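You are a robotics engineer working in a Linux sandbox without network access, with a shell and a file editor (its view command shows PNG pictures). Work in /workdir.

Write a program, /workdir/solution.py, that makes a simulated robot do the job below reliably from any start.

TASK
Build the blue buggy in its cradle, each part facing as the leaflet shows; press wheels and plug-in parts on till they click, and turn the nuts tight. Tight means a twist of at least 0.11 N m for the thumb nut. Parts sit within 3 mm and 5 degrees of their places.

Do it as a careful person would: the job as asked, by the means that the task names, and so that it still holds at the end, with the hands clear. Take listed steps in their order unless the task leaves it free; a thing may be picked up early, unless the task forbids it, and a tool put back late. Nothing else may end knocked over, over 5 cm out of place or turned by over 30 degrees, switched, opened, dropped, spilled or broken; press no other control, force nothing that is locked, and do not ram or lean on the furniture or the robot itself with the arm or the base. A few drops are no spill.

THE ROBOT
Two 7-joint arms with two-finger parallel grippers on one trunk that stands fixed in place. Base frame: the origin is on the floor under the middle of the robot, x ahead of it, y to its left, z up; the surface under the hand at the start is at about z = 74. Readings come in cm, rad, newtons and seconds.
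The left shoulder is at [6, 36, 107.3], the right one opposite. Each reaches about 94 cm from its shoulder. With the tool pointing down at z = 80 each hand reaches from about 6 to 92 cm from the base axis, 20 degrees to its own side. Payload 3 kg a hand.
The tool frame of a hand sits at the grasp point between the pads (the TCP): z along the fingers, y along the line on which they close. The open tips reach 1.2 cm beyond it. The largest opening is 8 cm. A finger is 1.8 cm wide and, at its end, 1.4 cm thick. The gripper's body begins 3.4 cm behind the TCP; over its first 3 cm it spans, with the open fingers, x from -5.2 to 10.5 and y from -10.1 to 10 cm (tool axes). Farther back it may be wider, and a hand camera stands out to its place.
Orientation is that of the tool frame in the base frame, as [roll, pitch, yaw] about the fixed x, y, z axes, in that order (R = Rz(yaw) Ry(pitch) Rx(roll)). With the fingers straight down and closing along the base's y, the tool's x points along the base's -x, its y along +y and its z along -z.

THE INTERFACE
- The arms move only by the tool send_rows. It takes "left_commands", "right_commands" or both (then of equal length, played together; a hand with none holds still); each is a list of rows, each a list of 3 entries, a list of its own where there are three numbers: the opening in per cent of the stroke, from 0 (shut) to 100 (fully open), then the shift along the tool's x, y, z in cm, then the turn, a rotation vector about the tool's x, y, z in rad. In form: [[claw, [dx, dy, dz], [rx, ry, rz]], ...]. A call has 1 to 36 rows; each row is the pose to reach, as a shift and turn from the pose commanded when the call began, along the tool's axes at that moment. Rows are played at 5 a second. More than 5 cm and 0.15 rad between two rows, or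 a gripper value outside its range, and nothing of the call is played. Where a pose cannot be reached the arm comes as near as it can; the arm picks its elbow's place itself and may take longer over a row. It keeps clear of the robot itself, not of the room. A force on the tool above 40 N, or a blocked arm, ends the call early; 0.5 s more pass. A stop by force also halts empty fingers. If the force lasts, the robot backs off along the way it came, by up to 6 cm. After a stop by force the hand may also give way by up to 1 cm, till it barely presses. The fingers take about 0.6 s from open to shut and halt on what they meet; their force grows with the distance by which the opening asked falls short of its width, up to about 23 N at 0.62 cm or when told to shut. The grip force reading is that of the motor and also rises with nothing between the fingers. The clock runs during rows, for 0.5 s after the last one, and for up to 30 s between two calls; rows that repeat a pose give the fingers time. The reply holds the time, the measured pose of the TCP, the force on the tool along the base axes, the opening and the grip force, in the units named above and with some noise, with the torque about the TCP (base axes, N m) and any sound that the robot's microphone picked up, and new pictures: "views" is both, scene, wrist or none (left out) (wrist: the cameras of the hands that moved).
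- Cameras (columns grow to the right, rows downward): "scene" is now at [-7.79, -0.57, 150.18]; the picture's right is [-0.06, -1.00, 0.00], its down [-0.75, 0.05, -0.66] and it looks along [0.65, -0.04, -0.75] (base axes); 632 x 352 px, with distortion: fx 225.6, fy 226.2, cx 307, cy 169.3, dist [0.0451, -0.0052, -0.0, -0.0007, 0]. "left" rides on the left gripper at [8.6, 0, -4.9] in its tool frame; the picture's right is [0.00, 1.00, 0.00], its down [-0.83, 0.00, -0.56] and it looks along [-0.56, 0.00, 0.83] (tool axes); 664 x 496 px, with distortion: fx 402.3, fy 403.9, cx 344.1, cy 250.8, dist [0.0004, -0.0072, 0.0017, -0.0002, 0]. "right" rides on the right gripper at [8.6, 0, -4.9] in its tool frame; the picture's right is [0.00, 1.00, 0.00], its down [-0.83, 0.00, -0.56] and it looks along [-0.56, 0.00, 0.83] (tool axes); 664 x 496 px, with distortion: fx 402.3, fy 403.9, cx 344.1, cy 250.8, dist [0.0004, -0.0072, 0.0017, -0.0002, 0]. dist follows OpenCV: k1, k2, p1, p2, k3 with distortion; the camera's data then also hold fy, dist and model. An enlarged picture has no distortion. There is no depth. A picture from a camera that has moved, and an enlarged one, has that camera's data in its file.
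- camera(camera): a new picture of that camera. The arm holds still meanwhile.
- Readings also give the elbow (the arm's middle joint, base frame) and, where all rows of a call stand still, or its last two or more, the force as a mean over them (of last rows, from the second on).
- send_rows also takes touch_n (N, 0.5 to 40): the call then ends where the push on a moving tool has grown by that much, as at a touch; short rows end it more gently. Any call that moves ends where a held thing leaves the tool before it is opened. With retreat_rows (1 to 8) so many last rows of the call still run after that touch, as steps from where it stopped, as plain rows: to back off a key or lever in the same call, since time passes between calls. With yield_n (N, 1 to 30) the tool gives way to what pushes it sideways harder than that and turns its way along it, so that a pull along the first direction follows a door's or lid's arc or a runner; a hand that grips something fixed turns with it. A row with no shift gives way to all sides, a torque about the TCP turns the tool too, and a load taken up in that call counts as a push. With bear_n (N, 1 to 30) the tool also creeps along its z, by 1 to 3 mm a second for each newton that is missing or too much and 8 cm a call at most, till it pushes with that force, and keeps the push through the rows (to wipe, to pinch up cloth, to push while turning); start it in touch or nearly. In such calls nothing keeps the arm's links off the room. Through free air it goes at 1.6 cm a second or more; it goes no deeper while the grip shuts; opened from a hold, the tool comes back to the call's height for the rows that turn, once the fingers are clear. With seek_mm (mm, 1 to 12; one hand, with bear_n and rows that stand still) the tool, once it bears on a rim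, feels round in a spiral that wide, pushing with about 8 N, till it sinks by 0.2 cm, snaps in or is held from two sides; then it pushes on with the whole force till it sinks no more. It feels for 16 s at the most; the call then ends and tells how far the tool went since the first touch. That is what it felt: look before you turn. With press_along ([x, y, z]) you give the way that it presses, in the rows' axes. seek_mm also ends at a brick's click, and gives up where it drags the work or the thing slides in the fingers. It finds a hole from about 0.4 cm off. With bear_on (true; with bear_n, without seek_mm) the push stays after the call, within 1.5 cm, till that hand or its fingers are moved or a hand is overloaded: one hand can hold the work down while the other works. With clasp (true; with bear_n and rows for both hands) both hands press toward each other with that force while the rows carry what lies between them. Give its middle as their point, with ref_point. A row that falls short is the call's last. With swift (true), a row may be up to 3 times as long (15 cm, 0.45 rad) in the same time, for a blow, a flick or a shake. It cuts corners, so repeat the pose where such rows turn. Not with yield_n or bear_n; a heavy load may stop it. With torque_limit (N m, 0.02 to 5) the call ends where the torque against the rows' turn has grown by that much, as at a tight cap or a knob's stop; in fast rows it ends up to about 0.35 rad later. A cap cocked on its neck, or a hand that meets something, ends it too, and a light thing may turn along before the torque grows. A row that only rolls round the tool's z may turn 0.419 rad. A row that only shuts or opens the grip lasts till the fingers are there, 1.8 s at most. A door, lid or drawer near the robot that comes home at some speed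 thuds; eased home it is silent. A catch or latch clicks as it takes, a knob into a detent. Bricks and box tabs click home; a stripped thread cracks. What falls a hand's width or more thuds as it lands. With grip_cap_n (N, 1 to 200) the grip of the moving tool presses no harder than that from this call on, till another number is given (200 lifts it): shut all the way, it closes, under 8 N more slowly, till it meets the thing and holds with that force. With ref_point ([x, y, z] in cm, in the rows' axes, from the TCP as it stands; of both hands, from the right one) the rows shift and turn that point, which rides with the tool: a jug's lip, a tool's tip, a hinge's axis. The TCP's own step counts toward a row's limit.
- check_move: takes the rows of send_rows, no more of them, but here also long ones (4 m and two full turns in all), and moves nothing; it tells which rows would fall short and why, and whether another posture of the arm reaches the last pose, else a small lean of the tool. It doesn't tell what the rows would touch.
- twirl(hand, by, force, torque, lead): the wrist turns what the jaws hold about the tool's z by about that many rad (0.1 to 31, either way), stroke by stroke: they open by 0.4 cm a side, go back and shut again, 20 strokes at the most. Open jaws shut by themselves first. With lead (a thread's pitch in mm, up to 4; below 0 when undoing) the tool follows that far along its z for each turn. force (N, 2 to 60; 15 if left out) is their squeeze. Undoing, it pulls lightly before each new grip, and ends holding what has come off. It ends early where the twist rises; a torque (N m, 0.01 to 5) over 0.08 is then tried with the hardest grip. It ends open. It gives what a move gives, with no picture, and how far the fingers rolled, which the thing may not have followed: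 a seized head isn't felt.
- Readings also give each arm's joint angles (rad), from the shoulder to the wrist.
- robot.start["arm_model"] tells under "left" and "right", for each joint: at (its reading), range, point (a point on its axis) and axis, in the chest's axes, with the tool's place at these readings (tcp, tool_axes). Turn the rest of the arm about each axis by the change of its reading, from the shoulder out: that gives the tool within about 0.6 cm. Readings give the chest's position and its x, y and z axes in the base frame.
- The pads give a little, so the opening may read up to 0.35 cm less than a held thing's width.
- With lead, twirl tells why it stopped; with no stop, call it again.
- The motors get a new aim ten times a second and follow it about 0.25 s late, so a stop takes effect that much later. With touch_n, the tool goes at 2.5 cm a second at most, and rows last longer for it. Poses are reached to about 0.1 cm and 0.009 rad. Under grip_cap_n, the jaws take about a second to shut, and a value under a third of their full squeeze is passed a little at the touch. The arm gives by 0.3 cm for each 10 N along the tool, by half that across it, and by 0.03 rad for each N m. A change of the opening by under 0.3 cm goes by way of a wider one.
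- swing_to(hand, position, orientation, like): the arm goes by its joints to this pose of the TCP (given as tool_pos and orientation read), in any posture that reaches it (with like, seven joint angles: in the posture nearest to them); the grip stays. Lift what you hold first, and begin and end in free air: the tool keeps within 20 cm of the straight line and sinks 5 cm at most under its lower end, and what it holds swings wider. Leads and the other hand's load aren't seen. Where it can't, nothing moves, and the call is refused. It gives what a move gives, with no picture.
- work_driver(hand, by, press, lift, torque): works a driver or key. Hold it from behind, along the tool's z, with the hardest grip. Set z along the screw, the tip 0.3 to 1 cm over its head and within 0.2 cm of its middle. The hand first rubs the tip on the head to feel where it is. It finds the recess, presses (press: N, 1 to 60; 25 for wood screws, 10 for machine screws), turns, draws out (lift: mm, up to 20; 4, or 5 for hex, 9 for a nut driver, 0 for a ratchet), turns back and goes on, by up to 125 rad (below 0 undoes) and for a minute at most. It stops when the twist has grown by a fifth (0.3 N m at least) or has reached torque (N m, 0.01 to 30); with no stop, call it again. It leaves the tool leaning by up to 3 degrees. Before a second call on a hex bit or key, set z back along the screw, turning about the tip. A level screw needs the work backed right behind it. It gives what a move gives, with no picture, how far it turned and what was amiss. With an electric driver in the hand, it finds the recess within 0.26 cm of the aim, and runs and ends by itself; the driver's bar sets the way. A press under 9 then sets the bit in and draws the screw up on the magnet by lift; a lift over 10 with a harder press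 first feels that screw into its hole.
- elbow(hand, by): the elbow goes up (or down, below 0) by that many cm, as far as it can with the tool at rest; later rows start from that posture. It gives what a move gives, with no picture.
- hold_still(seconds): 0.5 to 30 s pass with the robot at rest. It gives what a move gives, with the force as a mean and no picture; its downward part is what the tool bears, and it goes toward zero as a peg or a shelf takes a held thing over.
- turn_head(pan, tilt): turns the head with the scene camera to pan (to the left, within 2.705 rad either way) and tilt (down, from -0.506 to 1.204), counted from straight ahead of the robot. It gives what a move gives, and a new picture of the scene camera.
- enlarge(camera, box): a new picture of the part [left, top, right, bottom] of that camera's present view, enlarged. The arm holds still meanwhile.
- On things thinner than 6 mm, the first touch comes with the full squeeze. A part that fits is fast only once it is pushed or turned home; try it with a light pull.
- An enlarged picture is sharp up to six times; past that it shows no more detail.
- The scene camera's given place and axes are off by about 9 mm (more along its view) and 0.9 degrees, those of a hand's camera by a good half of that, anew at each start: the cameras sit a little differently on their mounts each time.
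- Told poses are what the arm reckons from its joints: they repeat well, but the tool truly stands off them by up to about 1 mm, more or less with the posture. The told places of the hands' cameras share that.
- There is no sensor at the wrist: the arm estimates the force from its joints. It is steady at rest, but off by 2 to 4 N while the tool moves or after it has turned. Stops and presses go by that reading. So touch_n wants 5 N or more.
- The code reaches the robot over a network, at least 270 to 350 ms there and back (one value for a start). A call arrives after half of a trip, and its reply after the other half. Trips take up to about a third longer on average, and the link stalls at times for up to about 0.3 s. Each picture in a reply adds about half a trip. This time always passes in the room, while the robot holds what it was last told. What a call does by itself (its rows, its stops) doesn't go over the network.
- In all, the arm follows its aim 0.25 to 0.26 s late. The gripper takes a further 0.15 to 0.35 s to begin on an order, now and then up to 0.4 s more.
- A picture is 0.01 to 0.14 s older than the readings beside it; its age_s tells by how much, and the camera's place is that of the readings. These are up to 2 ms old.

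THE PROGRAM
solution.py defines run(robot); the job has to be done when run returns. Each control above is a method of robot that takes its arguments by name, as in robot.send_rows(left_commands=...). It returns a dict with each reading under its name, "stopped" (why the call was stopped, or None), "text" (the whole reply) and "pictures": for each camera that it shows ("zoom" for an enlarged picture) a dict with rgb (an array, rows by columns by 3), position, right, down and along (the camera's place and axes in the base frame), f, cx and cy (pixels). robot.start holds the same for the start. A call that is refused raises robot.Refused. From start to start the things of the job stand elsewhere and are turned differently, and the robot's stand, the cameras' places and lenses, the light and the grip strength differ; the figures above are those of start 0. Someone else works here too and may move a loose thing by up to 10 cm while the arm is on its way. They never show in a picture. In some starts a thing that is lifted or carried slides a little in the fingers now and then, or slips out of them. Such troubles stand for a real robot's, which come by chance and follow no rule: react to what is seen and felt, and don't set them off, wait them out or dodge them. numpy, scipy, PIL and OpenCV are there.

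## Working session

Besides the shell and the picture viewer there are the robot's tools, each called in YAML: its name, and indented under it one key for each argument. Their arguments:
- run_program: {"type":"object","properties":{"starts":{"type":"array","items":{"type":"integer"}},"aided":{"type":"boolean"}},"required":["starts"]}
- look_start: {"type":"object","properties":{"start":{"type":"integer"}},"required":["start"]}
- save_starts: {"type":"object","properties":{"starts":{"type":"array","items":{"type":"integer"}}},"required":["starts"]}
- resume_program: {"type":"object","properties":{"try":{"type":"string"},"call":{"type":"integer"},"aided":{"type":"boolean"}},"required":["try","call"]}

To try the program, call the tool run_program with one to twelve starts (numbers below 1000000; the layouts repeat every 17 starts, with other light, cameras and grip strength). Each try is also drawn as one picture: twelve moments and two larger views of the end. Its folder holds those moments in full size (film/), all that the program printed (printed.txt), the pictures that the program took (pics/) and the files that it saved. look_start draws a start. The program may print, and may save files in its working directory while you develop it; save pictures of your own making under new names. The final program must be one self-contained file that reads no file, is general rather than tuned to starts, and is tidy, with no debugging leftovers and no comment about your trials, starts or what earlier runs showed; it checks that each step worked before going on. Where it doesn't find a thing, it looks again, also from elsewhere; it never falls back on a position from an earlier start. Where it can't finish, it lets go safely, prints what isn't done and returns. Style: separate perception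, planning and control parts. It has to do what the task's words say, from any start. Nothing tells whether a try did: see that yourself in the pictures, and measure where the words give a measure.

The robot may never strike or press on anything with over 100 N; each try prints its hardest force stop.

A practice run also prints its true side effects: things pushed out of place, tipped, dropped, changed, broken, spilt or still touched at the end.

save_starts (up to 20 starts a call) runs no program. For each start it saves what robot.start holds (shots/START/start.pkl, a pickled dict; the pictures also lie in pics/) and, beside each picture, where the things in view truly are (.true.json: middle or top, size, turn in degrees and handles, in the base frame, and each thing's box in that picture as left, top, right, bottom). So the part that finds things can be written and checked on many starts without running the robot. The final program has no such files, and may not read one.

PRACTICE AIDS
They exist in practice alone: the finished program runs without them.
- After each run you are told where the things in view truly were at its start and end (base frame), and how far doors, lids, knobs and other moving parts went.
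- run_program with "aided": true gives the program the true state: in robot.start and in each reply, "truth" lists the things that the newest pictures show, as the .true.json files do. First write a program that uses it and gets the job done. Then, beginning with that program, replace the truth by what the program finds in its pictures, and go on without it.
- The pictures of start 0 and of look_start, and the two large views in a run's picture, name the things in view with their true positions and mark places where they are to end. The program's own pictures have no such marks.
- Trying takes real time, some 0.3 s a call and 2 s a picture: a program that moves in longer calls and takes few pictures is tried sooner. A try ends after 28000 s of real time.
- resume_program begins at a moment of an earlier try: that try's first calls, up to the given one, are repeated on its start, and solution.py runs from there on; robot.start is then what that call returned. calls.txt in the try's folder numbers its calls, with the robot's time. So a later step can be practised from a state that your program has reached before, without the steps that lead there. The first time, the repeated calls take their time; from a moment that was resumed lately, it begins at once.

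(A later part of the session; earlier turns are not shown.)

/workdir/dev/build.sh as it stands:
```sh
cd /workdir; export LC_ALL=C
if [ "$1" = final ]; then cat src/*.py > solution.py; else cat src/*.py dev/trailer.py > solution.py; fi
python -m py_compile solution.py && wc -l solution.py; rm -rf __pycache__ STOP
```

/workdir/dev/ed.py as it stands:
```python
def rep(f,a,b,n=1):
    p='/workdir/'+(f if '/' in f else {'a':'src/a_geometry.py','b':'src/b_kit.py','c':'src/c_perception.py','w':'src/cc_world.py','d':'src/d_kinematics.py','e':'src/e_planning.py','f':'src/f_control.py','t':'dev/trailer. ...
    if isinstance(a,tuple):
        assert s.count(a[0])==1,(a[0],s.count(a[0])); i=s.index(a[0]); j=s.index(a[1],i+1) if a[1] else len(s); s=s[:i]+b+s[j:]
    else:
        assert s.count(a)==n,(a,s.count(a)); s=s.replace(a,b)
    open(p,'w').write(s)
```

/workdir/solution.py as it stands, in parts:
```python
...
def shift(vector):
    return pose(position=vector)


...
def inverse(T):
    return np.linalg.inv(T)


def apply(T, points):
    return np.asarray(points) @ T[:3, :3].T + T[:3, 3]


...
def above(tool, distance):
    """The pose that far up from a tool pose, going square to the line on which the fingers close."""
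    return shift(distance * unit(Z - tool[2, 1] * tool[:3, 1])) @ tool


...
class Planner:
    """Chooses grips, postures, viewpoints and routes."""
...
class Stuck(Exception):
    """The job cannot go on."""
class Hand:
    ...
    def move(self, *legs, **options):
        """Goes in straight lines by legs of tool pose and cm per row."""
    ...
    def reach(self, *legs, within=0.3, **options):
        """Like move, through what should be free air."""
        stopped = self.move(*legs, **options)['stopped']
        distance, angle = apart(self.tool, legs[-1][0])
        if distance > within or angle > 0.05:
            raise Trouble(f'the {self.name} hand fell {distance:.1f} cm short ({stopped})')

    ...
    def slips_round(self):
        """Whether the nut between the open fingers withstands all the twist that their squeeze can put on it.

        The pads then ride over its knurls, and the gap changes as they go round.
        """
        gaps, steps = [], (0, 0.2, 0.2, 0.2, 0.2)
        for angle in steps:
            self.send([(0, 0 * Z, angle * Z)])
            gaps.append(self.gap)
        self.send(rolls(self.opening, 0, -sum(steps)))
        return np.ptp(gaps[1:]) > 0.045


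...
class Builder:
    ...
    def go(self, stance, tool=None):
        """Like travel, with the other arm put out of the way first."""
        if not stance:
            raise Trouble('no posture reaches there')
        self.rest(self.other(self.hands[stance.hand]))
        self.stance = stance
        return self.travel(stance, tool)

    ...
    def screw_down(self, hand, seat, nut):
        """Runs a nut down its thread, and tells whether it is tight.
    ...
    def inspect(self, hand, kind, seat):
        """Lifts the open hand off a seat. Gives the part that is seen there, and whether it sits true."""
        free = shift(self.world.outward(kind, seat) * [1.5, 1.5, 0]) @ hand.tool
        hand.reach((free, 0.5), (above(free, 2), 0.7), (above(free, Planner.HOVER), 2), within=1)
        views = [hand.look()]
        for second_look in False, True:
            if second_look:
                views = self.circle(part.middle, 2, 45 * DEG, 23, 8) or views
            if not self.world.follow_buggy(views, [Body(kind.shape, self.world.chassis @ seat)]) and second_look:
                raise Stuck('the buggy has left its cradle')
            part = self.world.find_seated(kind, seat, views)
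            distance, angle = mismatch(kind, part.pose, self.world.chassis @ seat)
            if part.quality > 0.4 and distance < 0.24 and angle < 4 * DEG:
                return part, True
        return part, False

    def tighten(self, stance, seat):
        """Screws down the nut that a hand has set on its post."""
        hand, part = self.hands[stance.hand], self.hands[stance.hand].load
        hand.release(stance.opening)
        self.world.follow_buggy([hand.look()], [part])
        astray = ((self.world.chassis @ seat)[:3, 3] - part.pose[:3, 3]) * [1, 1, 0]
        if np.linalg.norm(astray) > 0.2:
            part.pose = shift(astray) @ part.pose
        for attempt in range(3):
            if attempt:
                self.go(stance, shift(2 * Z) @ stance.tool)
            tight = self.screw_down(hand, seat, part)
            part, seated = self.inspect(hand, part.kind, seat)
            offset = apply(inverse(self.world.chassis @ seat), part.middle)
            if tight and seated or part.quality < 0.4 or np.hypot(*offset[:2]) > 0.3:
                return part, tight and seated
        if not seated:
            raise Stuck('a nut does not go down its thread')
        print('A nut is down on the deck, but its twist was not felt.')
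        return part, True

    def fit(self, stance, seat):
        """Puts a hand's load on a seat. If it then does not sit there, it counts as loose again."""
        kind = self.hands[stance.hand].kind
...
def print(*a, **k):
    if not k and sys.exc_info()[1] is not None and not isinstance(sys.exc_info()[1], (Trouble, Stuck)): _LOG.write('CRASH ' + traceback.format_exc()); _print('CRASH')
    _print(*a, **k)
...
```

run_program:
  starts: [217,202]
  aided: true

```text
start 217: the program ran to its end; ended at 3292 s after 1289 calls; force stops 3, the hardest at 54 N; side effects: none; picture: runs/046_start217/film.png
truly, at the start (base frame, cm): drive motor middle [36.6, 4.4, 76.9], turned 5.0 degrees; drive motor middle [36.6, -22.3, 76.9], turned 175.0 degrees; buggy battery middle [36.5, 27.8, 76.8], turned 1.0 degrees; deck spacer middle [54.5, 22.8, 77.7], turned 77.0 degrees; deck spacer middle [39.7, 9.6, 77.7], turned 162.0 degrees; deck spacer middle [39.4, 16.0, 77.7], turned 12.0 degrees; deck spacer middle [54.0, -13.5, 77.7], turned 167.0 degrees; upper deck middle [42.5, -33.8, 77.4], turned 149.0 degrees; drive wheel middle [59.8, 23.5, 76.5], turned 87.0 degrees; drive wheel middle [28.2, -35.6, 76.5], turned -2.0 degrees; thumb nut middle [45.6, 28.2, 74.6], turned 64.0 degrees; thumb nut middle [26.1, 18.9, 74.6], turned -95.0 degrees; thumb nut middle [26.2, 5.8, 74.6], turned 160.0 degrees; thumb nut middle [26.1, -5.7, 74.6], turned -92.0 degrees; computer board middle [42.0, -47.2, 75.0], turned -90.0 degrees; driver board middle [60.1, -36.9, 76.9], turned -128.0 degrees
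truly, at the end (base frame, cm): drive motor middle [51.7, 10.6, 79.4], turned -157.0 degrees; drive motor middle [44.8, 6.2, 77.6], turned 23.0 degrees; buggy battery middle [48.5, 7.7, 79.1], turned -148.0 degrees; deck spacer middle [48.6, 1.0, 78.7], turned -11.0 degrees; deck spacer middle [48.4, 14.6, 79.9], turned 116.0 degrees; deck spacer middle [42.5, 10.8, 78.3], turned 15.0 degrees; deck spacer middle [54.5, 4.7, 80.3], turned 63.0 degrees; upper deck middle [48.1, 7.6, 81.2], turned -148.0 degrees; drive wheel middle [59.8, 23.5, 76.5], turned 87.0 degrees; drive wheel middle [28.2, -35.6, 76.5], turned -2.0 degrees; thumb nut middle [48.7, -5.3, 76.4], turned 82.0 degrees; thumb nut middle [26.1, 18.9, 74.6], turned -95.0 degrees; thumb nut middle [48.0, 0.7, 81.6], turned 98.0 degrees; thumb nut middle [54.0, 4.4, 83.1], turned 133.0 degrees; computer board middle [42.0, -47.2, 75.0], turned -90.0 degrees; driver board middle [60.1, -36.9, 76.9], turned -128.0 degrees
loosened -52
twirl 0.11 -26 fingers rolled: 0.384 strokes: 2 stopped: the twist at the wrist rose to the torque asked for
twirl 0.16 -22 fingers rolled: 2.007 strokes: 2
twirl 0.22 -22 fingers rolled: 2.007 strokes: 2
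Setback: the left hand fell 0.2 cm short (None).
loosened -8
twirl 0.11 -7 fingers rolled: 2.007 strokes: 3
twirl 0.16 -7 fingers rolled: 2.007 strokes: 3
twirl 0.22 -7 fingers rolled: 2.007 strokes: 2
Setback: the right hand fell 0.1 cm short (None).
Setback: the nut does not go home.
Setback: the nut does not go home.
Setback: no hand can get at the nut.
Setback: the buggy is not where it was.
Setback: the right hand fell 2.6 cm short (stopped in row 2 (right hand): the force on the tool passed its limit at 40 N (the readings are from after the stop); the commanded pose is now the measured one).
Setback: the right hand fell 4.1 cm short (stopped in row 2 (right hand): the force on the tool passed its limit at 40 N (the readings are from after the stop); the commanded pose is now the measured one).
Setback: the right hand fell 2.0 cm short (None).
Setback: the right hand fell 2.0 cm short (stopped in row 2 (right hand): the force on the tool passed its limit at 54 N (the readings are from after the stop); the commanded pose is now the measured one).
Setback: the nut slipped in the fingers.
Setback: the strip does not lie as it did.
Stopped: the buggy has left its cradle.
Not fitted: 4 x nut, 2 x wheel, 1 x computer, 1 x driver, 1 x sensor, 2 x strip.

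start 202: the program ran to its end; ended at 755 s after 312 calls; force stops 0; side effects: none; picture: runs/046_start202/film.png
truly, at the start (base frame, cm): drive motor middle [41.6, 14.4, 76.9], turned 5.0 degrees; drive motor middle [41.6, -12.4, 76.9], turned 175.0 degrees; buggy battery middle [47.6, 34.5, 77.4], turned 98.0 degrees; deck spacer middle [30.7, 12.6, 75.9], turned 92.0 degrees; deck spacer middle [53.5, 38.8, 75.9], turned 61.0 degrees; deck spacer middle [62.1, 18.9, 77.7], turned 3.0 degrees; deck spacer middle [31.9, 8.7, 75.9], turned -175.0 degrees; upper deck middle [56.1, -14.2, 77.4], turned -90.0 degrees; drive wheel middle [46.1, 22.0, 76.5], turned 130.0 degrees; drive wheel middle [33.9, -32.3, 76.5], turned 75.0 degrees; thumb nut middle [63.3, 10.7, 76.4], turned -128.0 degrees; thumb nut middle [70.8, 35.3, 74.6], turned 34.0 degrees; thumb nut middle [47.6, 13.3, 76.4], turned 73.0 degrees; thumb nut middle [41.1, 8.6, 76.4], turned -1.0 degrees; computer board middle [63.4, -30.3, 76.8], turned 70.0 degrees; driver board middle [47.3, -26.0, 76.9], turned 149.0 degrees
truly, at the end (base frame, cm): drive motor middle [47.4, 5.2, 79.5], turned 1.0 degrees; drive motor middle [47.2, -3.1, 79.5], turned 171.0 degrees; buggy battery middle [48.0, 1.0, 80.0], turned 89.0 degrees; deck spacer middle [42.1, -2.4, 80.3], turned 46.0 degrees; deck spacer middle [53.7, -2.7, 80.3], turned -23.0 degrees; deck spacer middle [42.3, 4.8, 80.3], turned -168.0 degrees; upper deck middle [48.0, 1.0, 82.2], turned -91.0 degrees; drive wheel middle [46.1, 22.0, 76.5], turned 130.0 degrees; drive wheel middle [33.9, -32.3, 76.5], turned 75.0 degrees; thumb nut middle [42.1, -2.4, 83.2], turned -166.0 degrees; thumb nut middle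 [70.8, 35.3, 74.6], turned 34.0 degrees; thumb nut middle [47.6, 13.3, 76.4], turned 73.0 degrees; thumb nut middle [41.1, 8.6, 76.4], turned -1.0 degrees; computer board middle [63.4, -30.3, 76.8], turned 70.0 degrees; driver board middle [47.3, -26.0, 76.9], turned 149.0 degrees; range finder middle [59.3, -22.4, 77.2], turned 13.0 degrees
loosened -65
twirl 0.11 -22 fingers rolled: 1.396 strokes: 2 stopped: the twist at the wrist rose to the torque asked for
twirl 0.16 -3 fingers rolled: 2.007 strokes: 2
twirl 0.22 -16 fingers rolled: 2.007 strokes: 3
loosened -95
cap 3 angle -9  ['']
cap 6 angle -9  ['']
cap 12 angle -7  ['']
cap 18 angle -6  ['']
cap 24 angle -3  | grip 25 gap 1.90 first 0.10 then [0.04 0.06 0.07 0.04 0.03 0.04] mean 0.048 sd 0.01 | grip 24 gap 1.91 first 0.07 then [0.01 0.04 0.03 0.02 0.05 0.02] mean 0.025 sd 0.01 ['']
cap 32 angle 6  ['']
cap 200 angle 29  | grip 44 gap 1.78 first 0.28 then [0.17 0.13 0.18 0.17 0.11 0.06] mean 0.137 sd 0.03 | grip 44 gap 1.80 first 0.46 then [0.26 0.19 0.19 0.15 0.16 0.11] mean 0.177 sd 0.01 ['']
push 12 [0.35 0.33 0.24 0.12 0.1  0.1  0.1  0.1  0.09] [ 1.8  4.1  5.   5.5  8.1 10.4 13.7 13.4 15.9]
push 24 [-0.3] [1.9]
```

```bash
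cd /workdir; : > dev/opts.py; grep -n "TROUBLE\|PLAN" runs/046_start217/log.txt | sed -n 9,24p | cut -c1-150; cat > /tmp/e.py <<'E'
exec(open('/workdir/dev/ed.py').read())
rep('f','''        hand.reach((free, 0.5), (above(free, 2), 0.7), (above(free, Planner.HOVER), 2), within=1)
''','''        hand.move((free, 0.5), (above(free, 2), 0.7), (above(free, Planner.HOVER), 2))
''')
rep('f',('''            if attempt:
                self.go(stance, shift(2 * Z) @ stance.tool)''','''        if not seated:
            raise Stuck('a nut'''),'''            try:
                if attempt:
                    self.go(stance, shift(2 * Z) @ stance.tool)
                tight = self.screw_down(hand, seat, part)
            except Trouble as trouble:
                print(f'Setback: {trouble}.')
                tight = False
            part, seated = self.inspect(hand, part.kind, seat)
            offset = apply(inverse(self.world.chassis @ seat), part.middle)
            if tight and seated:
                return part, True
            if not tight and (part.quality < 0.4 or np.hypot(*offset[:2]) > 0.3):
                return part, False
''')
rep('f','''"""Screws down the nut that a hand has set on its post."""''','''"""Screws down the nut that a hand has set on its post. Gives the nut as it is seen, and whether it has stayed on."""''')
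rep('f','return np.ptp(gaps[1:]) > 0.045','return min(gaps) > 1.5 and np.ptp(gaps[1:]) > 0.045')
E
python /tmp/e.py; sh dev/build.sh final; diff dev/final_044.py solution.py; awk 'length>130{print FNR": "$0}' solution.py; python - <<'E'
import ast,re,collections
s=open('/workdir/solution.py').read(); t=ast.parse(s)
names=collections.Counter(re.findall(r'[A-Za-z_]\w*',s))
defs=[n.name for n in ast.walk(t) if isinstance(n,(ast.FunctionDef,ast.ClassDef))]+[x.id for n in ast.walk(t) if isinstance(n,ast.Assign) for tg in n.targets for x in ast.walk(tg) if isinstance(x,ast.Name)]
print('used once:',sorted({d for d in defs if names[d]==1}))
print([l.strip() for l in s.split('\n') if re.search(r'\b(trial|debug|TODO|layout|run \d|start \d)',l)])
E
```

```text
87:155 326s PLAN nut [26.1 -5.7 74.4] [0 0 -93] q1.00 | l lean0 w2.0 c0.8 | l lean0 w2.0 c0.3 [5.8 3.6] 2s
100:201 510s TROUBLE the left hand fell 0.2 cm short (None)
114:313 742s PLAN nut [26.1 5.9 74.5] [0 0 -150] q0.98 | r lean0 w2.0 c0.8 | r lean0 w2.0 c0.3 [5.8 -3.6] 1s
128:358 954s TROUBLE the right hand fell 0.1 cm short (None)
129:359 956s TROUBLE the right arm has no free way
130:359 956s TROUBLE the right arm has no free way
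131:359 956s TROUBLE the right arm has no free way
144:465 1189s PLAN nut [45.6 28.3 74.5] [0 0 89] q0.92 | r lean0 w2.0 c0.9 | r lean0 w2.0 c0.3 [5.8 3.6] 1s
171:493 1308s TROUBLE the nut does not go home
190:630 1604s PLAN nut [32.8 8. 76.3] [0 0 -117] q1.07 | r lean0 w2.0 c0.1 | r lean0 w2.0 c0.1 [5.8 3.6] 0s
217:657 1719s TROUBLE the nut does not go home
235:786 2000s PLAN None | - | - SPOT 10s
236:786 2000s TROUBLE no hand can get at the nut
255:914 2294s PLAN nut [48.9 -5.3 83.1] [0 0 -64] q0.76 | r lean0 w2.0 c0.4 | r lean0 w2.0 c0.2 [5.8 -3.6] 1s
264:926 2324s TROUBLE the buggy is not where it was
266:929 2330s TROUBLE the right hand fell 2.6 cm short (stopped in row 2 (right hand): the force on the tool passed its limit at 40 N (the readings ar
2299 solution.py
1840c1840
<         return np.ptp(gaps[1:]) > 0.045
---
>         return min(gaps) > 1.5 and np.ptp(gaps[1:]) > 0.045
2141c2141
<         hand.reach((free, 0.5), (above(free, 2), 0.7), (above(free, Planner.HOVER), 2), within=1)
---
>         hand.move((free, 0.5), (above(free, 2), 0.7), (above(free, Planner.HOVER), 2))
2155c2155
<         """Screws down the nut that a hand has set on its post."""
---
>         """Screws down the nut that a hand has set on its post. Gives the nut as it is seen, and whether it has stayed on."""
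2163,2165c2163,2169
<             if attempt:
<                 self.go(stance, shift(2 * Z) @ stance.tool)
<             tight = self.screw_down(hand, seat, part)
---
>             try:
>                 if attempt:
>                     self.go(stance, shift(2 * Z) @ stance.tool)
>                 tight = self.screw_down(hand, seat, part)
>             except Trouble as trouble:
>                 print(f'Setback: {trouble}.')
>                 tight = False
2168,2169c2172,2175
<             if tight and seated or part.quality < 0.4 or np.hypot(*offset[:2]) > 0.3:
<                 return part, tight and seated
---
>             if tight and seated:
>                 return part, True
>             if not tight and (part.quality < 0.4 or np.hypot(*offset[:2]) > 0.3):
>                 return part, False
used once: ['run']
[]
```

```bash
cd /workdir && wc solution.py && diff solution.py dev/final_044.py; python -c "import ast,sys; ast.parse(open('solution.py').read()); print('ok')"; df -h /workdir | tail -1
```

```text
  2299  14437 119664 solution.py
1840c1840
<         return min(gaps) > 1.5 and np.ptp(gaps[1:]) > 0.045
---
>         return np.ptp(gaps[1:]) > 0.045
2141c2141
<         hand.move((free, 0.5), (above(free, 2), 0.7), (above(free, Planner.HOVER), 2))
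---
>         hand.reach((free, 0.5), (above(free, 2), 0.7), (above(free, Planner.HOVER), 2), within=1)
2155c2155
<         """Screws down the nut that a hand has set on its post. Gives the nut as it is seen, and whether it has stayed on."""
---
>         """Screws down the nut that a hand has set on its post."""
2163,2169c2163,2165
<             try:
<                 if attempt:
<                     self.go(stance, shift(2 * Z) @ stance.tool)
<                 tight = self.screw_down(hand, seat, part)
<             except Trouble as trouble:
<                 print(f'Setback: {trouble}.')
<                 tight = False
---
>             if attempt:
>                 self.go(stance, shift(2 * Z) @ stance.tool)
>             tight = self.screw_down(hand, seat, part)
2172,2175c2168,2169
<             if tight and seated:
<                 return part, True
<             if not tight and (part.quality < 0.4 or np.hypot(*offset[:2]) > 0.3):
<                 return part, False
---
>             if tight and seated or part.quality < 0.4 or np.hypot(*offset[:2]) > 0.3:
>                 return part, tight and seated
ok
/dev/vda        252G   14G   68G  18% /
```

run_program:
  starts: [323,325,329,330,331,334,335,337,338,339]

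```text
start 323: the program ran to its end; ended at 1243 s after 478 calls; force stops 0; side effects: none; picture: runs/047_start323/film.png
truly, at the start (base frame, cm): drive motor middle [51.6, 14.4, 76.9], turned 5.0 degrees; drive motor middle [51.6, -12.3, 76.9], turned 175.0 degrees; buggy battery middle [45.0, 6.1, 77.4], turned 163.0 degrees; deck spacer middle [62.5, 34.9, 77.7], turned 143.0 degrees; deck spacer middle [68.9, -6.2, 77.7], turned 107.0 degrees; deck spacer middle [41.5, 28.0, 75.9], turned 170.0 degrees; deck spacer middle [44.4, 25.8, 77.7], turned -173.0 degrees; upper deck middle [65.0, -14.0, 77.4], turned -90.0 degrees; drive wheel middle [78.9, 33.1, 74.7], turned 90.0 degrees; drive wheel middle [60.5, -35.0, 75.3], turned -146.0 degrees; thumb nut middle [53.4, 19.8, 76.4], turned 65.0 degrees; thumb nut middle [59.0, 33.5, 76.4], turned 174.0 degrees; thumb nut middle [58.1, 24.1, 76.4], turned -110.0 degrees; thumb nut middle [45.7, 17.4, 76.4], turned -11.0 degrees; computer board middle [46.3, -4.5, 76.8], turned 160.0 degrees; driver board middle [45.8, -22.9, 76.9], turned 83.0 degrees
truly, at the end (base frame, cm): drive motor middle [57.2, -3.1, 79.5], turned 97.0 degrees; deck spacer middle [63.6, -2.6, 80.3], turned 124.0 degrees; deck spacer middle [52.1, -2.4, 80.3], turned -146.0 degrees; upper deck middle [57.9, 1.1, 82.2], turned -91.0 degrees; drive wheel middle [55.3, 6.7, 79.5], turned 179.0 degrees; drive wheel middle [55.1, -4.5, 79.5], turned 179.0 degrees; thumb nut middle [63.8, 4.5, 83.2], turned 27.0 degrees; thumb nut middle [63.7, -2.7, 83.2], turned 131.0 degrees; thumb nut middle [52.2, 4.7, 83.2], turned 25.0 degrees; thumb nut middle [52.1, -2.5, 83.2], turned -65.0 degrees; computer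 board middle [58.9, 1.1, 84.1], turned -91.0 degrees; driver board middle [58.5, 1.1, 85.7], turned -91.0 degrees; range finder middle [51.9, 1.2, 84.0], turned -91.0 degrees; light bar middle [57.9, 5.3, 83.4], turned -91.0 degrees; light bar middle [57.8, -3.1, 83.4], turned -91.0 degrees
Setback: the battery does not lie as it did.
Setback: the nut slipped in the fingers.
The buggy is built.

start 325: the program ran to its end; ended at 1504 s after 559 calls; force stops 0; side effects: none; picture: runs/047_start325/film.png
truly, at the start (base frame, cm): drive motor middle [36.6, 19.4, 76.9], turned 5.0 degrees; drive motor middle [36.6, -7.4, 76.9], turned 175.0 degrees; buggy battery middle [65.3, 35.1, 75.6], turned 116.0 degrees; deck spacer middle [52.4, 33.8, 77.7], turned -56.0 degrees; deck spacer middle [38.2, 23.3, 77.7], turned -70.0 degrees; deck spacer middle [53.1, 13.4, 77.7], turned 69.0 degrees; deck spacer middle [39.0, 26.5, 77.7], turned 101.0 degrees; upper deck middle [50.0, -9.0, 77.4], turned -90.0 degrees; drive wheel middle [30.7, 12.7, 76.5], turned 106.0 degrees; drive wheel middle [30.7, 0.8, 76.5], turned -144.0 degrees; thumb nut middle [32.5, 25.6, 76.4], turned -137.0 degrees; thumb nut middle [35.9, 42.5, 74.6], turned 141.0 degrees; thumb nut middle [56.0, 43.9, 74.6], turned -43.0 degrees; thumb nut middle [24.9, 30.3, 74.6], turned -66.0 degrees; computer board middle [50.4, -19.8, 76.8], turned 16.0 degrees; driver board middle [55.1, -29.8, 75.6], turned -174.0 degrees
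truly, at the end (base frame, cm): deck spacer middle [37.3, 9.9, 80.3], turned -43.0 degrees; deck spacer middle [37.2, 2.7, 80.3], turned 146.0 degrees; upper deck middle [43.1, 6.1, 82.2], turned -91.0 degrees; drive wheel middle [40.5, 11.8, 79.5], turned -1.0 degrees; drive wheel middle [40.1, 0.6, 79.5], turned -2.0 degrees; thumb nut middle [48.8, 2.4, 83.2], turned 158.0 degrees; thumb nut middle [37.2, 2.7, 83.2], turned -24.0 degrees; thumb nut middle [49.0, 9.6, 83.2], turned -116.0 degrees; thumb nut middle [37.4, 9.9, 83.2], turned 80.0 degrees; computer board middle [44.1, 6.1, 84.1], turned -91.0 degrees; driver board middle [43.7, 6.1, 85.7], turned -91.0 degrees; range finder middle [37.1, 6.3, 84.0], turned -92.0 degrees; light bar middle [43.2, 10.3, 83.4], turned -91.0 degrees; light bar middle [43.0, 1.9, 83.4], turned 89.0 degrees
Setback: the motor does not lie as it did.
Setback: the strip does not lie as it did.
Setback: the nut does not lie as it did.
Setback: the strip slipped in the fingers.
The buggy is built.

start 329: the program ran to its end; ended at 1240 s after 473 calls; force stops 0; side effects: none; picture: runs/047_start329/film.png
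truly, at the start (base frame, cm): drive motor middle [41.6, 19.4, 76.9], turned 5.0 degrees; drive motor middle [41.6, -7.4, 76.9], turned 175.0 degrees; buggy battery middle [55.0, 18.5, 77.4], turned -90.0 degrees; deck spacer middle [59.9, 8.1, 77.7], turned 110.0 degrees; deck spacer middle [32.0, 6.5, 75.9], turned 127.0 degrees; deck spacer middle [47.1, 42.0, 75.9], turned 124.0 degrees; deck spacer middle [34.1, 29.9, 77.7], turned 153.0 degrees; upper deck middle [55.0, -9.0, 77.4], turned -90.0 degrees; drive wheel middle [54.2, 41.6, 75.4], turned 25.0 degrees; drive wheel middle [40.5, -15.0, 76.5], turned -90.0 degrees; thumb nut middle [51.4, 25.2, 76.4], turned 166.0 degrees; thumb nut middle [70.5, 31.4, 74.6], turned -32.0 degrees; thumb nut middle [33.8, 35.5, 76.4], turned 156.0 degrees; thumb nut middle [33.4, 23.9, 76.4], turned 167.0 degrees; computer board middle [55.8, -29.9, 76.0], turned 44.0 degrees; driver board middle [33.7, -10.8, 76.9], turned -11.0 degrees
truly, at the end (base frame, cm): drive motor middle [47.3, 10.2, 79.5], turned 81.0 degrees; drive motor middle [47.2, 1.9, 79.5], turned 99.0 degrees; deck spacer middle [53.7, 2.4, 80.3], turned 39.0 degrees; deck spacer middle [42.2, 9.7, 80.3], turned 59.0 degrees; deck spacer middle [42.1, 2.5, 80.3], turned 26.0 degrees; upper deck middle [47.9, 6.1, 82.2], turned -90.0 degrees; drive wheel middle [45.1, 0.4, 79.5], turned -180.0 degrees; drive wheel middle [45.2, 11.7, 79.5], turned 179.0 degrees; thumb nut middle [53.8, 9.6, 83.2], turned 88.0 degrees; thumb nut middle [42.1, 2.5, 83.2], turned -79.0 degrees; thumb nut middle [42.2, 9.7, 83.2], turned 100.0 degrees; thumb nut middle [53.7, 2.4, 83.2], turned 101.0 degrees; computer board middle [48.9, 6.1, 84.1], turned -91.0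 degrees; driver board middle [48.5, 6.1, 85.7], turned -91.0 degrees; range finder middle [42.0, 6.1, 84.0], turned -91.0 degrees; light bar middle [48.0, 10.3, 83.4], turned 89.0 degrees
Setback: the spacer does not lie as it did.
Setback: the strip does not lie as it did.
The buggy is built.

start 330: the program ran to its end; ended at 1296 s after 492 calls; force stops 0; side effects: none; picture: runs/047_start330/film.png
truly, at the start (base frame, cm): drive motor middle [41.6, 19.4, 76.9], turned 5.0 degrees; drive motor middle [41.6, -7.3, 76.9], turned 175.0 degrees; buggy battery middle [35.7, 41.8, 77.0], turned 16.0 degrees; deck spacer middle [45.2, 15.0, 77.7], turned -158.0 degrees; deck spacer middle [36.8, 10.2, 77.7], turned -123.0 degrees; deck spacer middle [40.2, 33.1, 77.7], turned 125.0 degrees; deck spacer middle [52.4, 34.0, 77.7], turned -15.0 degrees; upper deck middle [57.3, -6.2, 77.4], turned 89.0 degrees; drive wheel middle [60.2, 39.4, 76.5], turned -93.0 degrees; drive wheel middle [63.2, -20.9, 76.5], turned 151.0 degrees; thumb nut middle [47.7, 42.3, 74.6], turned 161.0 degrees; thumb nut middle [61.7, 3.5, 76.4], turned 2.0 degrees; thumb nut middle [66.2, 44.8, 74.6], turned -174.0 degrees; thumb nut middle [34.4, 22.8, 76.4], turned 27.0 degrees; computer board middle [60.1, -30.4, 76.1], turned 83.0 degrees; driver board middle [50.4, -34.6, 75.1], turned 77.0 degrees
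truly, at the end (base frame, cm): drive motor middle [47.3, 10.2, 79.5], turned 80.0 degrees; drive motor middle [47.2, 2.0, 79.5], turned 99.0 degrees; deck spacer middle [53.8, 2.5, 80.3], turned -123.0 degrees; deck spacer middle [42.2, 9.7, 80.3], turned -116.0 degrees; deck spacer middle [53.7, 9.7, 80.3], turned 9.0 degrees; upper deck middle [48.0, 6.1, 82.2], turned -90.0 degrees; drive wheel middle [45.2, 11.7, 79.5], turned 179.0 degrees; drive wheel middle [45.1, 0.5, 79.5], turned 180.0 degrees; thumb nut middle [42.1, 2.5, 83.2], turned 8.0 degrees; thumb nut middle [53.7, 2.5, 83.2], turned 86.0 degrees; thumb nut middle [53.7, 9.7, 83.2], turned 106.0 degrees; thumb nut middle [42.1, 9.7, 83.2], turned -1.0 degrees; computer board middle [49.0, 6.1, 84.1], turned -90.0 degrees; driver board middle [48.6, 6.1, 85.7], turned -90.0 degrees; range finder middle [42.0, 6.1, 84.0], turned -91.0 degrees; light bar middle [48.0, 1.9, 83.4], turned -90.0 degrees
Setback: the spacer slipped in the fingers.
Setback: the wheel slipped in the fingers.
The buggy is built.

start 331: the program ran to its end; ended at 1295 s after 507 calls; force stops 0; side effects: none; picture: runs/047_start331/film.png
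truly, at the start (base frame, cm): drive motor middle [41.6, 9.4, 76.9], turned 5.0 degrees; drive motor middle [41.6, -17.3, 76.9], turned 175.0 degrees; buggy battery middle [37.2, -12.3, 77.4], turned 93.0 degrees; deck spacer middle [32.2, 29.0, 75.9], turned -49.0 degrees; deck spacer middle [50.0, 27.9, 77.7], turned 26.0 degrees; deck spacer middle [69.1, 24.1, 75.9], turned 127.0 degrees; deck spacer middle [57.3, 12.2, 77.7], turned 107.0 degrees; upper deck middle [55.0, -19.0, 77.4], turned -90.0 degrees; drive wheel middle [39.2, 32.1, 75.3], turned 122.0 degrees; drive wheel middle [35.2, -1.7, 76.5], turned 147.0 degrees; thumb nut middle [52.5, 33.3, 74.6], turned -31.0 degrees; thumb nut middle [62.2, -1.2, 76.4], turned -174.0 degrees; thumb nut middle [31.6, 6.7, 74.9], turned 90.0 degrees; thumb nut middle [31.5, 14.8, 74.9], turned -96.0 degrees; computer board middle [40.9, -24.5, 76.8], turned 125.0 degrees; driver board middle [41.7, -42.5, 75.1], turned 45.0 degrees
truly, at the end (base frame, cm): drive motor middle [47.2, -8.0, 79.5], turned 96.0 degrees; deck spacer middle [42.1, -7.4, 80.3], turned -180.0 degrees; deck spacer middle [53.7, -7.6, 80.3], turned 92.0 degrees; deck spacer middle [42.3, -0.1, 80.3], turned 110.0 degrees; upper deck middle [48.0, -3.9, 82.2], turned -92.0 degrees; drive wheel middle [45.4, 1.8, 79.5], turned 178.0 degrees; drive wheel middle [45.1, -9.4, 79.5], turned -2.0 degrees; thumb nut middle [53.7, -7.6, 83.2], turned -170.0 degrees; thumb nut middle [42.3, -0.1, 83.2], turned 24.0 degrees; thumb nut middle [42.1, -7.3, 83.2], turned 52.0 degrees; thumb nut middle [53.9, -0.4, 83.2], turned -80.0 degrees; computer board middle [49.0, -4.0, 84.1], turned -92.0 degrees; driver board middle [48.6, -4.0, 85.7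], turned -92.0 degrees; range finder middle [42.0, -3.8, 84.0], turned -93.0 degrees; light bar middle [47.8, -8.1, 83.4], turned 88.0 degrees; light bar middle [48.1, 0.3, 83.4], turned -92.0 degrees
Setback: the deck slipped in the fingers.
Setback: the nut slipped in the fingers.
The buggy is built.

start 334: the program ran to its end; ended at 1217 s after 442 calls; force stops 0; side effects: none; picture: runs/047_start334/film.png
truly, at the start (base frame, cm): drive motor middle [36.6, 14.4, 76.9], turned 5.0 degrees; drive motor middle [36.6, -12.3, 76.9], turned 175.0 degrees; buggy battery middle [57.2, 31.5, 77.4], turned 38.0 degrees; deck spacer middle [63.1, 39.2, 75.9], turned 174.0 degrees; deck spacer middle [57.6, -4.5, 77.7], turned -136.0 degrees; deck spacer middle [57.3, 11.6, 77.7], turned 3.0 degrees; deck spacer middle [54.0, 19.1, 77.7], turned 127.0 degrees; upper deck middle [50.0, -14.0, 77.4], turned -90.0 degrees; drive wheel middle [30.1, 4.3, 76.5], turned 84.0 degrees; drive wheel middle [27.0, -16.7, 75.6], turned 43.0 degrees; thumb nut middle [29.3, 25.1, 76.4], turned -79.0 degrees; thumb nut middle [48.3, 29.2, 76.4], turned -168.0 degrees; thumb nut middle [63.7, 33.3, 74.6], turned -156.0 degrees; thumb nut middle [54.9, 39.9, 74.6], turned -7.0 degrees; computer board middle [36.1, -36.6, 75.0], turned 7.0 degrees; driver board middle [32.0, -3.5, 76.9], turned 179.0 degrees
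truly, at the end (base frame, cm): drive motor middle [42.4, 5.2, 79.5], turned 80.0 degrees; deck spacer middle [48.8, 4.6, 80.3], turned 97.0 degrees; deck spacer middle [37.1, -2.4, 80.3], turned -80.0 degrees; deck spacer middle [37.3, 4.8, 80.3], turned 6.0 degrees; deck spacer middle [48.7, -2.6, 80.3], turned 102.0 degrees; upper deck middle [42.9, 1.1, 82.2], turned -91.0 degrees; drive wheel middle [40.3, 6.7, 79.5], turned 179.0 degrees; drive wheel middle [40.0, -4.4, 79.5], turned -1.0 degrees; thumb nut middle [37.2, 4.8, 83.2], turned 169.0 degrees; thumb nut middle [48.8, 4.6, 83.2], turned 134.0 degrees; thumb nut middle [48.7, -2.6, 83.2], turned 120.0 degrees; thumb nut middle [37.1, -2.4, 83.2], turned -103.0 degrees; computer board middle [43.9, 1.1, 84.1], turned -91.0 degrees; driver board middle [43.5, 1.1, 85.7], turned -91.0 degrees; range finder middle [37.0, 1.2, 84.0], turned -92.0 degrees; light bar middle [43.0, 5.3, 83.4], turned -91.0 degrees
Setback: the deck does not lie as it did.
The buggy is built.

start 335: the program ran to its end; ended at 1200 s after 448 calls; force stops 0; side effects: none; picture: runs/047_start335/film.png
truly, at the start (base frame, cm): drive motor middle [46.6, 9.4, 76.9], turned 5.0 degrees; drive motor middle [46.6, -17.3, 76.9], turned 175.0 degrees; buggy battery middle [70.4, 35.0, 75.6], turned -165.0 degrees; deck spacer middle [38.6, 23.3, 77.7], turned -162.0 degrees; deck spacer middle [36.0, 8.1, 75.9], turned 147.0 degrees; deck spacer middle [38.6, 13.8, 77.7], turned -76.0 degrees; deck spacer middle [64.6, -9.2, 77.7], turned 18.0 degrees; upper deck middle [60.0, -19.0, 77.4], turned -90.0 degrees; drive wheel middle [46.4, 34.3, 74.7], turned -40.0 degrees; drive wheel middle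 [65.6, -39.8, 75.4], turned -108.0 degrees; thumb nut middle [51.7, 27.7, 76.4], turned -65.0 degrees; thumb nut middle [59.2, 33.7, 74.6], turned -64.0 degrees; thumb nut middle [40.5, -1.6, 76.4], turned -15.0 degrees; thumb nut middle [66.0, -5.8, 76.4], turned 100.0 degrees; computer board middle [40.7, -39.4, 76.3], turned -42.0 degrees; driver board middle [60.1, -28.7, 76.9], turned -70.0 degrees
truly, at the end (base frame, cm): drive motor middle [52.4, 0.3, 79.5], turned 80.0 degrees; drive motor middle [52.2, -8.0, 79.5], turned 97.0 degrees; deck spacer middle [47.1, -7.3, 80.3], turned -106.0 degrees; deck spacer middle [58.8, -7.6, 80.3], turned 150.0 degrees; deck spacer middle [47.3, -0.2, 80.3], turned -75.0 degrees; deck spacer middle [58.9, -0.4, 80.3], turned -27.0 degrees; upper deck middle [53.0, -3.8, 82.2], turned -91.0 degrees; drive wheel middle [50.1, -9.4, 79.5], turned -1.0 degrees; drive wheel middle [50.3, 1.8, 79.5], turned -2.0 degrees; thumb nut middle [58.8, -0.4, 83.2], turned -139.0 degrees; thumb nut middle [47.1, -7.4, 83.2], turned -109.0 degrees; thumb nut middle [47.2, -0.2, 83.2], turned 25.0 degrees; thumb nut middle [58.7, -7.6, 83.2], turned -59.0 degrees; computer board middle [54.0, -3.9, 84.1], turned -91.0 degrees; driver board middle [53.6, -3.8, 85.7], turned -91.0 degrees; range finder middle [47.1, -3.7, 84.0], turned -91.0 degrees
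The buggy is built.

start 337: the program ran to its end; ended at 1245 s after 447 calls; force stops 0; side effects: none; picture: runs/047_start337/film.png
truly, at the start (base frame, cm): drive motor middle [36.6, 19.4, 76.9], turned 5.0 degrees; drive motor middle [36.6, -7.4, 76.9], turned 175.0 degrees; buggy battery middle [29.8, 5.9, 77.4], turned 1.0 degrees; deck spacer middle [44.8, 14.3, 77.7], turned -97.0 degrees; deck spacer middle [52.7, -2.2, 77.7], turned -81.0 degrees; deck spacer middle [50.4, 28.6, 77.7], turned 21.0 degrees; deck spacer middle [27.3, 33.5, 75.9], turned 92.0 degrees; upper deck middle [50.0, -9.0, 77.4], turned -90.0 degrees; drive wheel middle [49.7, 43.4, 74.7], turned 159.0 degrees; drive wheel middle [26.9, -22.3, 75.6], turned 116.0 degrees; thumb nut middle [54.4, 11.2, 76.4], turned 128.0 degrees; thumb nut middle [33.1, 14.4, 76.4], turned 126.0 degrees; thumb nut middle [34.1, 29.7, 76.4], turned 28.0 degrees; thumb nut middle [35.4, 39.9, 76.4], turned 48.0 degrees; computer board middle [58.6, -23.7, 76.8], turned -135.0 degrees; driver board middle [42.1, -30.6, 75.3], turned 167.0 degrees
truly, at the end (base frame, cm): drive motor middle [42.4, 10.2, 79.5], turned 81.0 degrees; deck spacer middle [48.9, 9.6, 80.3], turned -137.0 degrees; deck spacer middle [48.8, 2.4, 80.3], turned -97.0 degrees; deck spacer middle [37.3, 9.8, 80.3], turned 16.0 degrees; deck spacer middle [37.2, 2.6, 80.3], turned -43.0 degrees; upper deck middle [43.1, 6.1, 82.2], turned -91.0 degrees; drive wheel middle [40.4, 11.7, 79.5], turned -1.0 degrees; drive wheel middle [40.2, 0.6, 79.5], turned 179.0 degrees; thumb nut middle [37.2, 2.6, 83.2], turned 160.0 degrees; thumb nut middle [48.8, 2.4, 83.2], turned 42.0 degrees; thumb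 nut middle [48.9, 9.6, 83.2], turned -41.0 degrees; thumb nut middle [37.3, 9.8, 83.2], turned -65.0 degrees; computer board middle [44.1, 6.1, 84.1], turned -91.0 degrees; driver board middle [43.7, 6.1, 85.7], turned -91.0 degrees; range finder middle [37.1, 6.2, 84.0], turned -91.0 degrees; light bar middle [43.0, 1.9, 83.4], turned 89.0 degrees
The buggy is built.

start 338: the program ran to its end; ended at 1187 s after 449 calls; force stops 0; side effects: none; picture: runs/047_start338/film.png
truly, at the start (base frame, cm): drive motor middle [41.6, 14.4, 76.9], turned 5.0 degrees; drive motor middle [41.6, -12.4, 76.9], turned 175.0 degrees; buggy battery middle [47.6, 34.5, 77.4], turned 98.0 degrees; deck spacer middle [30.7, 12.6, 75.9], turned 92.0 degrees; deck spacer middle [53.5, 38.8, 75.9], turned 61.0 degrees; deck spacer middle [62.1, 18.9, 77.7], turned 3.0 degrees; deck spacer middle [31.9, 8.7, 75.9], turned -175.0 degrees; upper deck middle [56.1, -14.2, 77.4], turned -90.0 degrees; drive wheel middle [46.1, 22.0, 76.5], turned 130.0 degrees; drive wheel middle [33.9, -32.3, 76.5], turned 75.0 degrees; thumb nut middle [63.3, 10.7, 76.4], turned -128.0 degrees; thumb nut middle [70.8, 35.3, 74.6], turned 34.0 degrees; thumb nut middle [47.6, 13.3, 76.4], turned 73.0 degrees; thumb nut middle [41.1, 8.6, 76.4], turned -1.0 degrees; computer board middle [63.4, -30.3, 76.8], turned 70.0 degrees; driver board middle [47.3, -26.0, 76.9], turned 149.0 degrees
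truly, at the end (base frame, cm): drive motor middle [47.4, 5.2, 79.5], turned 81.0 degrees; drive motor middle [47.2, -3.0, 79.5], turned 98.0 degrees; deck spacer middle [53.8, 4.6, 80.3], turned -11.0 degrees; deck spacer middle [53.8, -2.6, 80.3], turned -28.0 degrees; deck spacer middle [42.2, 4.7, 80.3], turned -153.0 degrees; upper deck middle [48.0, 1.1, 82.2], turned -90.0 degrees; drive wheel middle [45.1, -4.5, 79.5], turned 180.0 degrees; drive wheel middle [45.3, 6.7, 79.5], turned -1.0 degrees; thumb nut middle [42.2, 4.7, 83.2], turned -131.0 degrees; thumb nut middle [53.8, 4.6, 83.2], turned -35.0 degrees; thumb nut middle [42.1, -2.5, 83.2], turned 63.0 degrees; thumb nut middle [53.7, -2.6, 83.2], turned 146.0 degrees; computer board middle [49.0, 1.0, 84.1], turned -90.0 degrees; driver board middle [48.6, 1.1, 85.7], turned -91.0 degrees; range finder middle [42.1, 1.1, 84.0], turned -91.0 degrees; light bar middle [48.0, 5.3, 83.4], turned 89.0 degrees
The buggy is built.

start 339: the program ran to its end; ended at 1617 s after 607 calls; force stops 0; side effects: none; picture: runs/047_start339/film.png
truly, at the start (base frame, cm): drive motor middle [41.6, 19.4, 76.9], turned 5.0 degrees; drive motor middle [41.6, -7.3, 76.9], turned 175.0 degrees; buggy battery middle [34.2, 5.5, 77.4], turned -49.0 degrees; deck spacer middle [34.1, 28.9, 77.7], turned 140.0 degrees; deck spacer middle [45.7, 33.9, 77.7], turned -90.0 degrees; deck spacer middle [31.2, 36.8, 74.6], turned -134.0 degrees; deck spacer middle [32.0, 20.4, 75.9], turned -10.0 degrees; upper deck middle [55.0, -9.0, 77.4], turned -90.0 degrees; drive wheel middle [36.8, 44.1, 74.7], turned 40.0 degrees; drive wheel middle [31.5, -16.2, 75.5], turned -66.0 degrees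; thumb nut middle [69.1, 36.5, 74.6], turned -19.0 degrees; thumb nut middle [55.7, 15.5, 76.4], turned 52.0 degrees; thumb nut middle [69.5, 41.3, 74.6], turned 126.0 degrees; thumb nut middle [61.9, 43.6, 74.6], turned -41.0 degrees; computer board middle [51.5, -29.3, 75.9], turned -83.0 degrees; driver board middle [59.1, 9.0, 76.9], turned -177.0 degrees
truly, at the end (base frame, cm): drive motor middle [47.1, 1.9, 79.5], turned 98.0 degrees; deck spacer middle [53.7, 2.3, 80.3], turned -11.0 degrees; upper deck middle [47.9, 6.0, 82.2], turned -91.0 degrees; drive wheel middle [45.2, 11.6, 79.5], turned 179.0 degrees; drive wheel middle [45.0, 0.5, 79.5], turned -1.0 degrees; thumb nut middle [53.7, 2.3, 83.2], turned -95.0 degrees; thumb nut middle [42.1, 2.5, 83.2], turned 111.0 degrees; thumb nut middle [42.2, 9.7, 83.2], turned -55.0 degrees; thumb nut middle [53.8, 9.5, 83.2], turned -141.0 degrees; computer board middle [48.9, 6.0, 84.1], turned -91.0 degrees; driver board middle [48.5, 6.0, 85.7], turned -90.0 degrees; range finder middle [42.0, 6.1, 84.0], turned -91.0 degrees; light bar middle [47.8, 1.8, 83.4], turned -91.0 degrees; light bar middle [48.0, 10.2, 83.4], turned -91.0 degrees
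Setback: the nut slipped in the fingers.
Setback: the sensor slipped in the fingers.
Setback: the strip slipped in the fingers.
The buggy is built.
```

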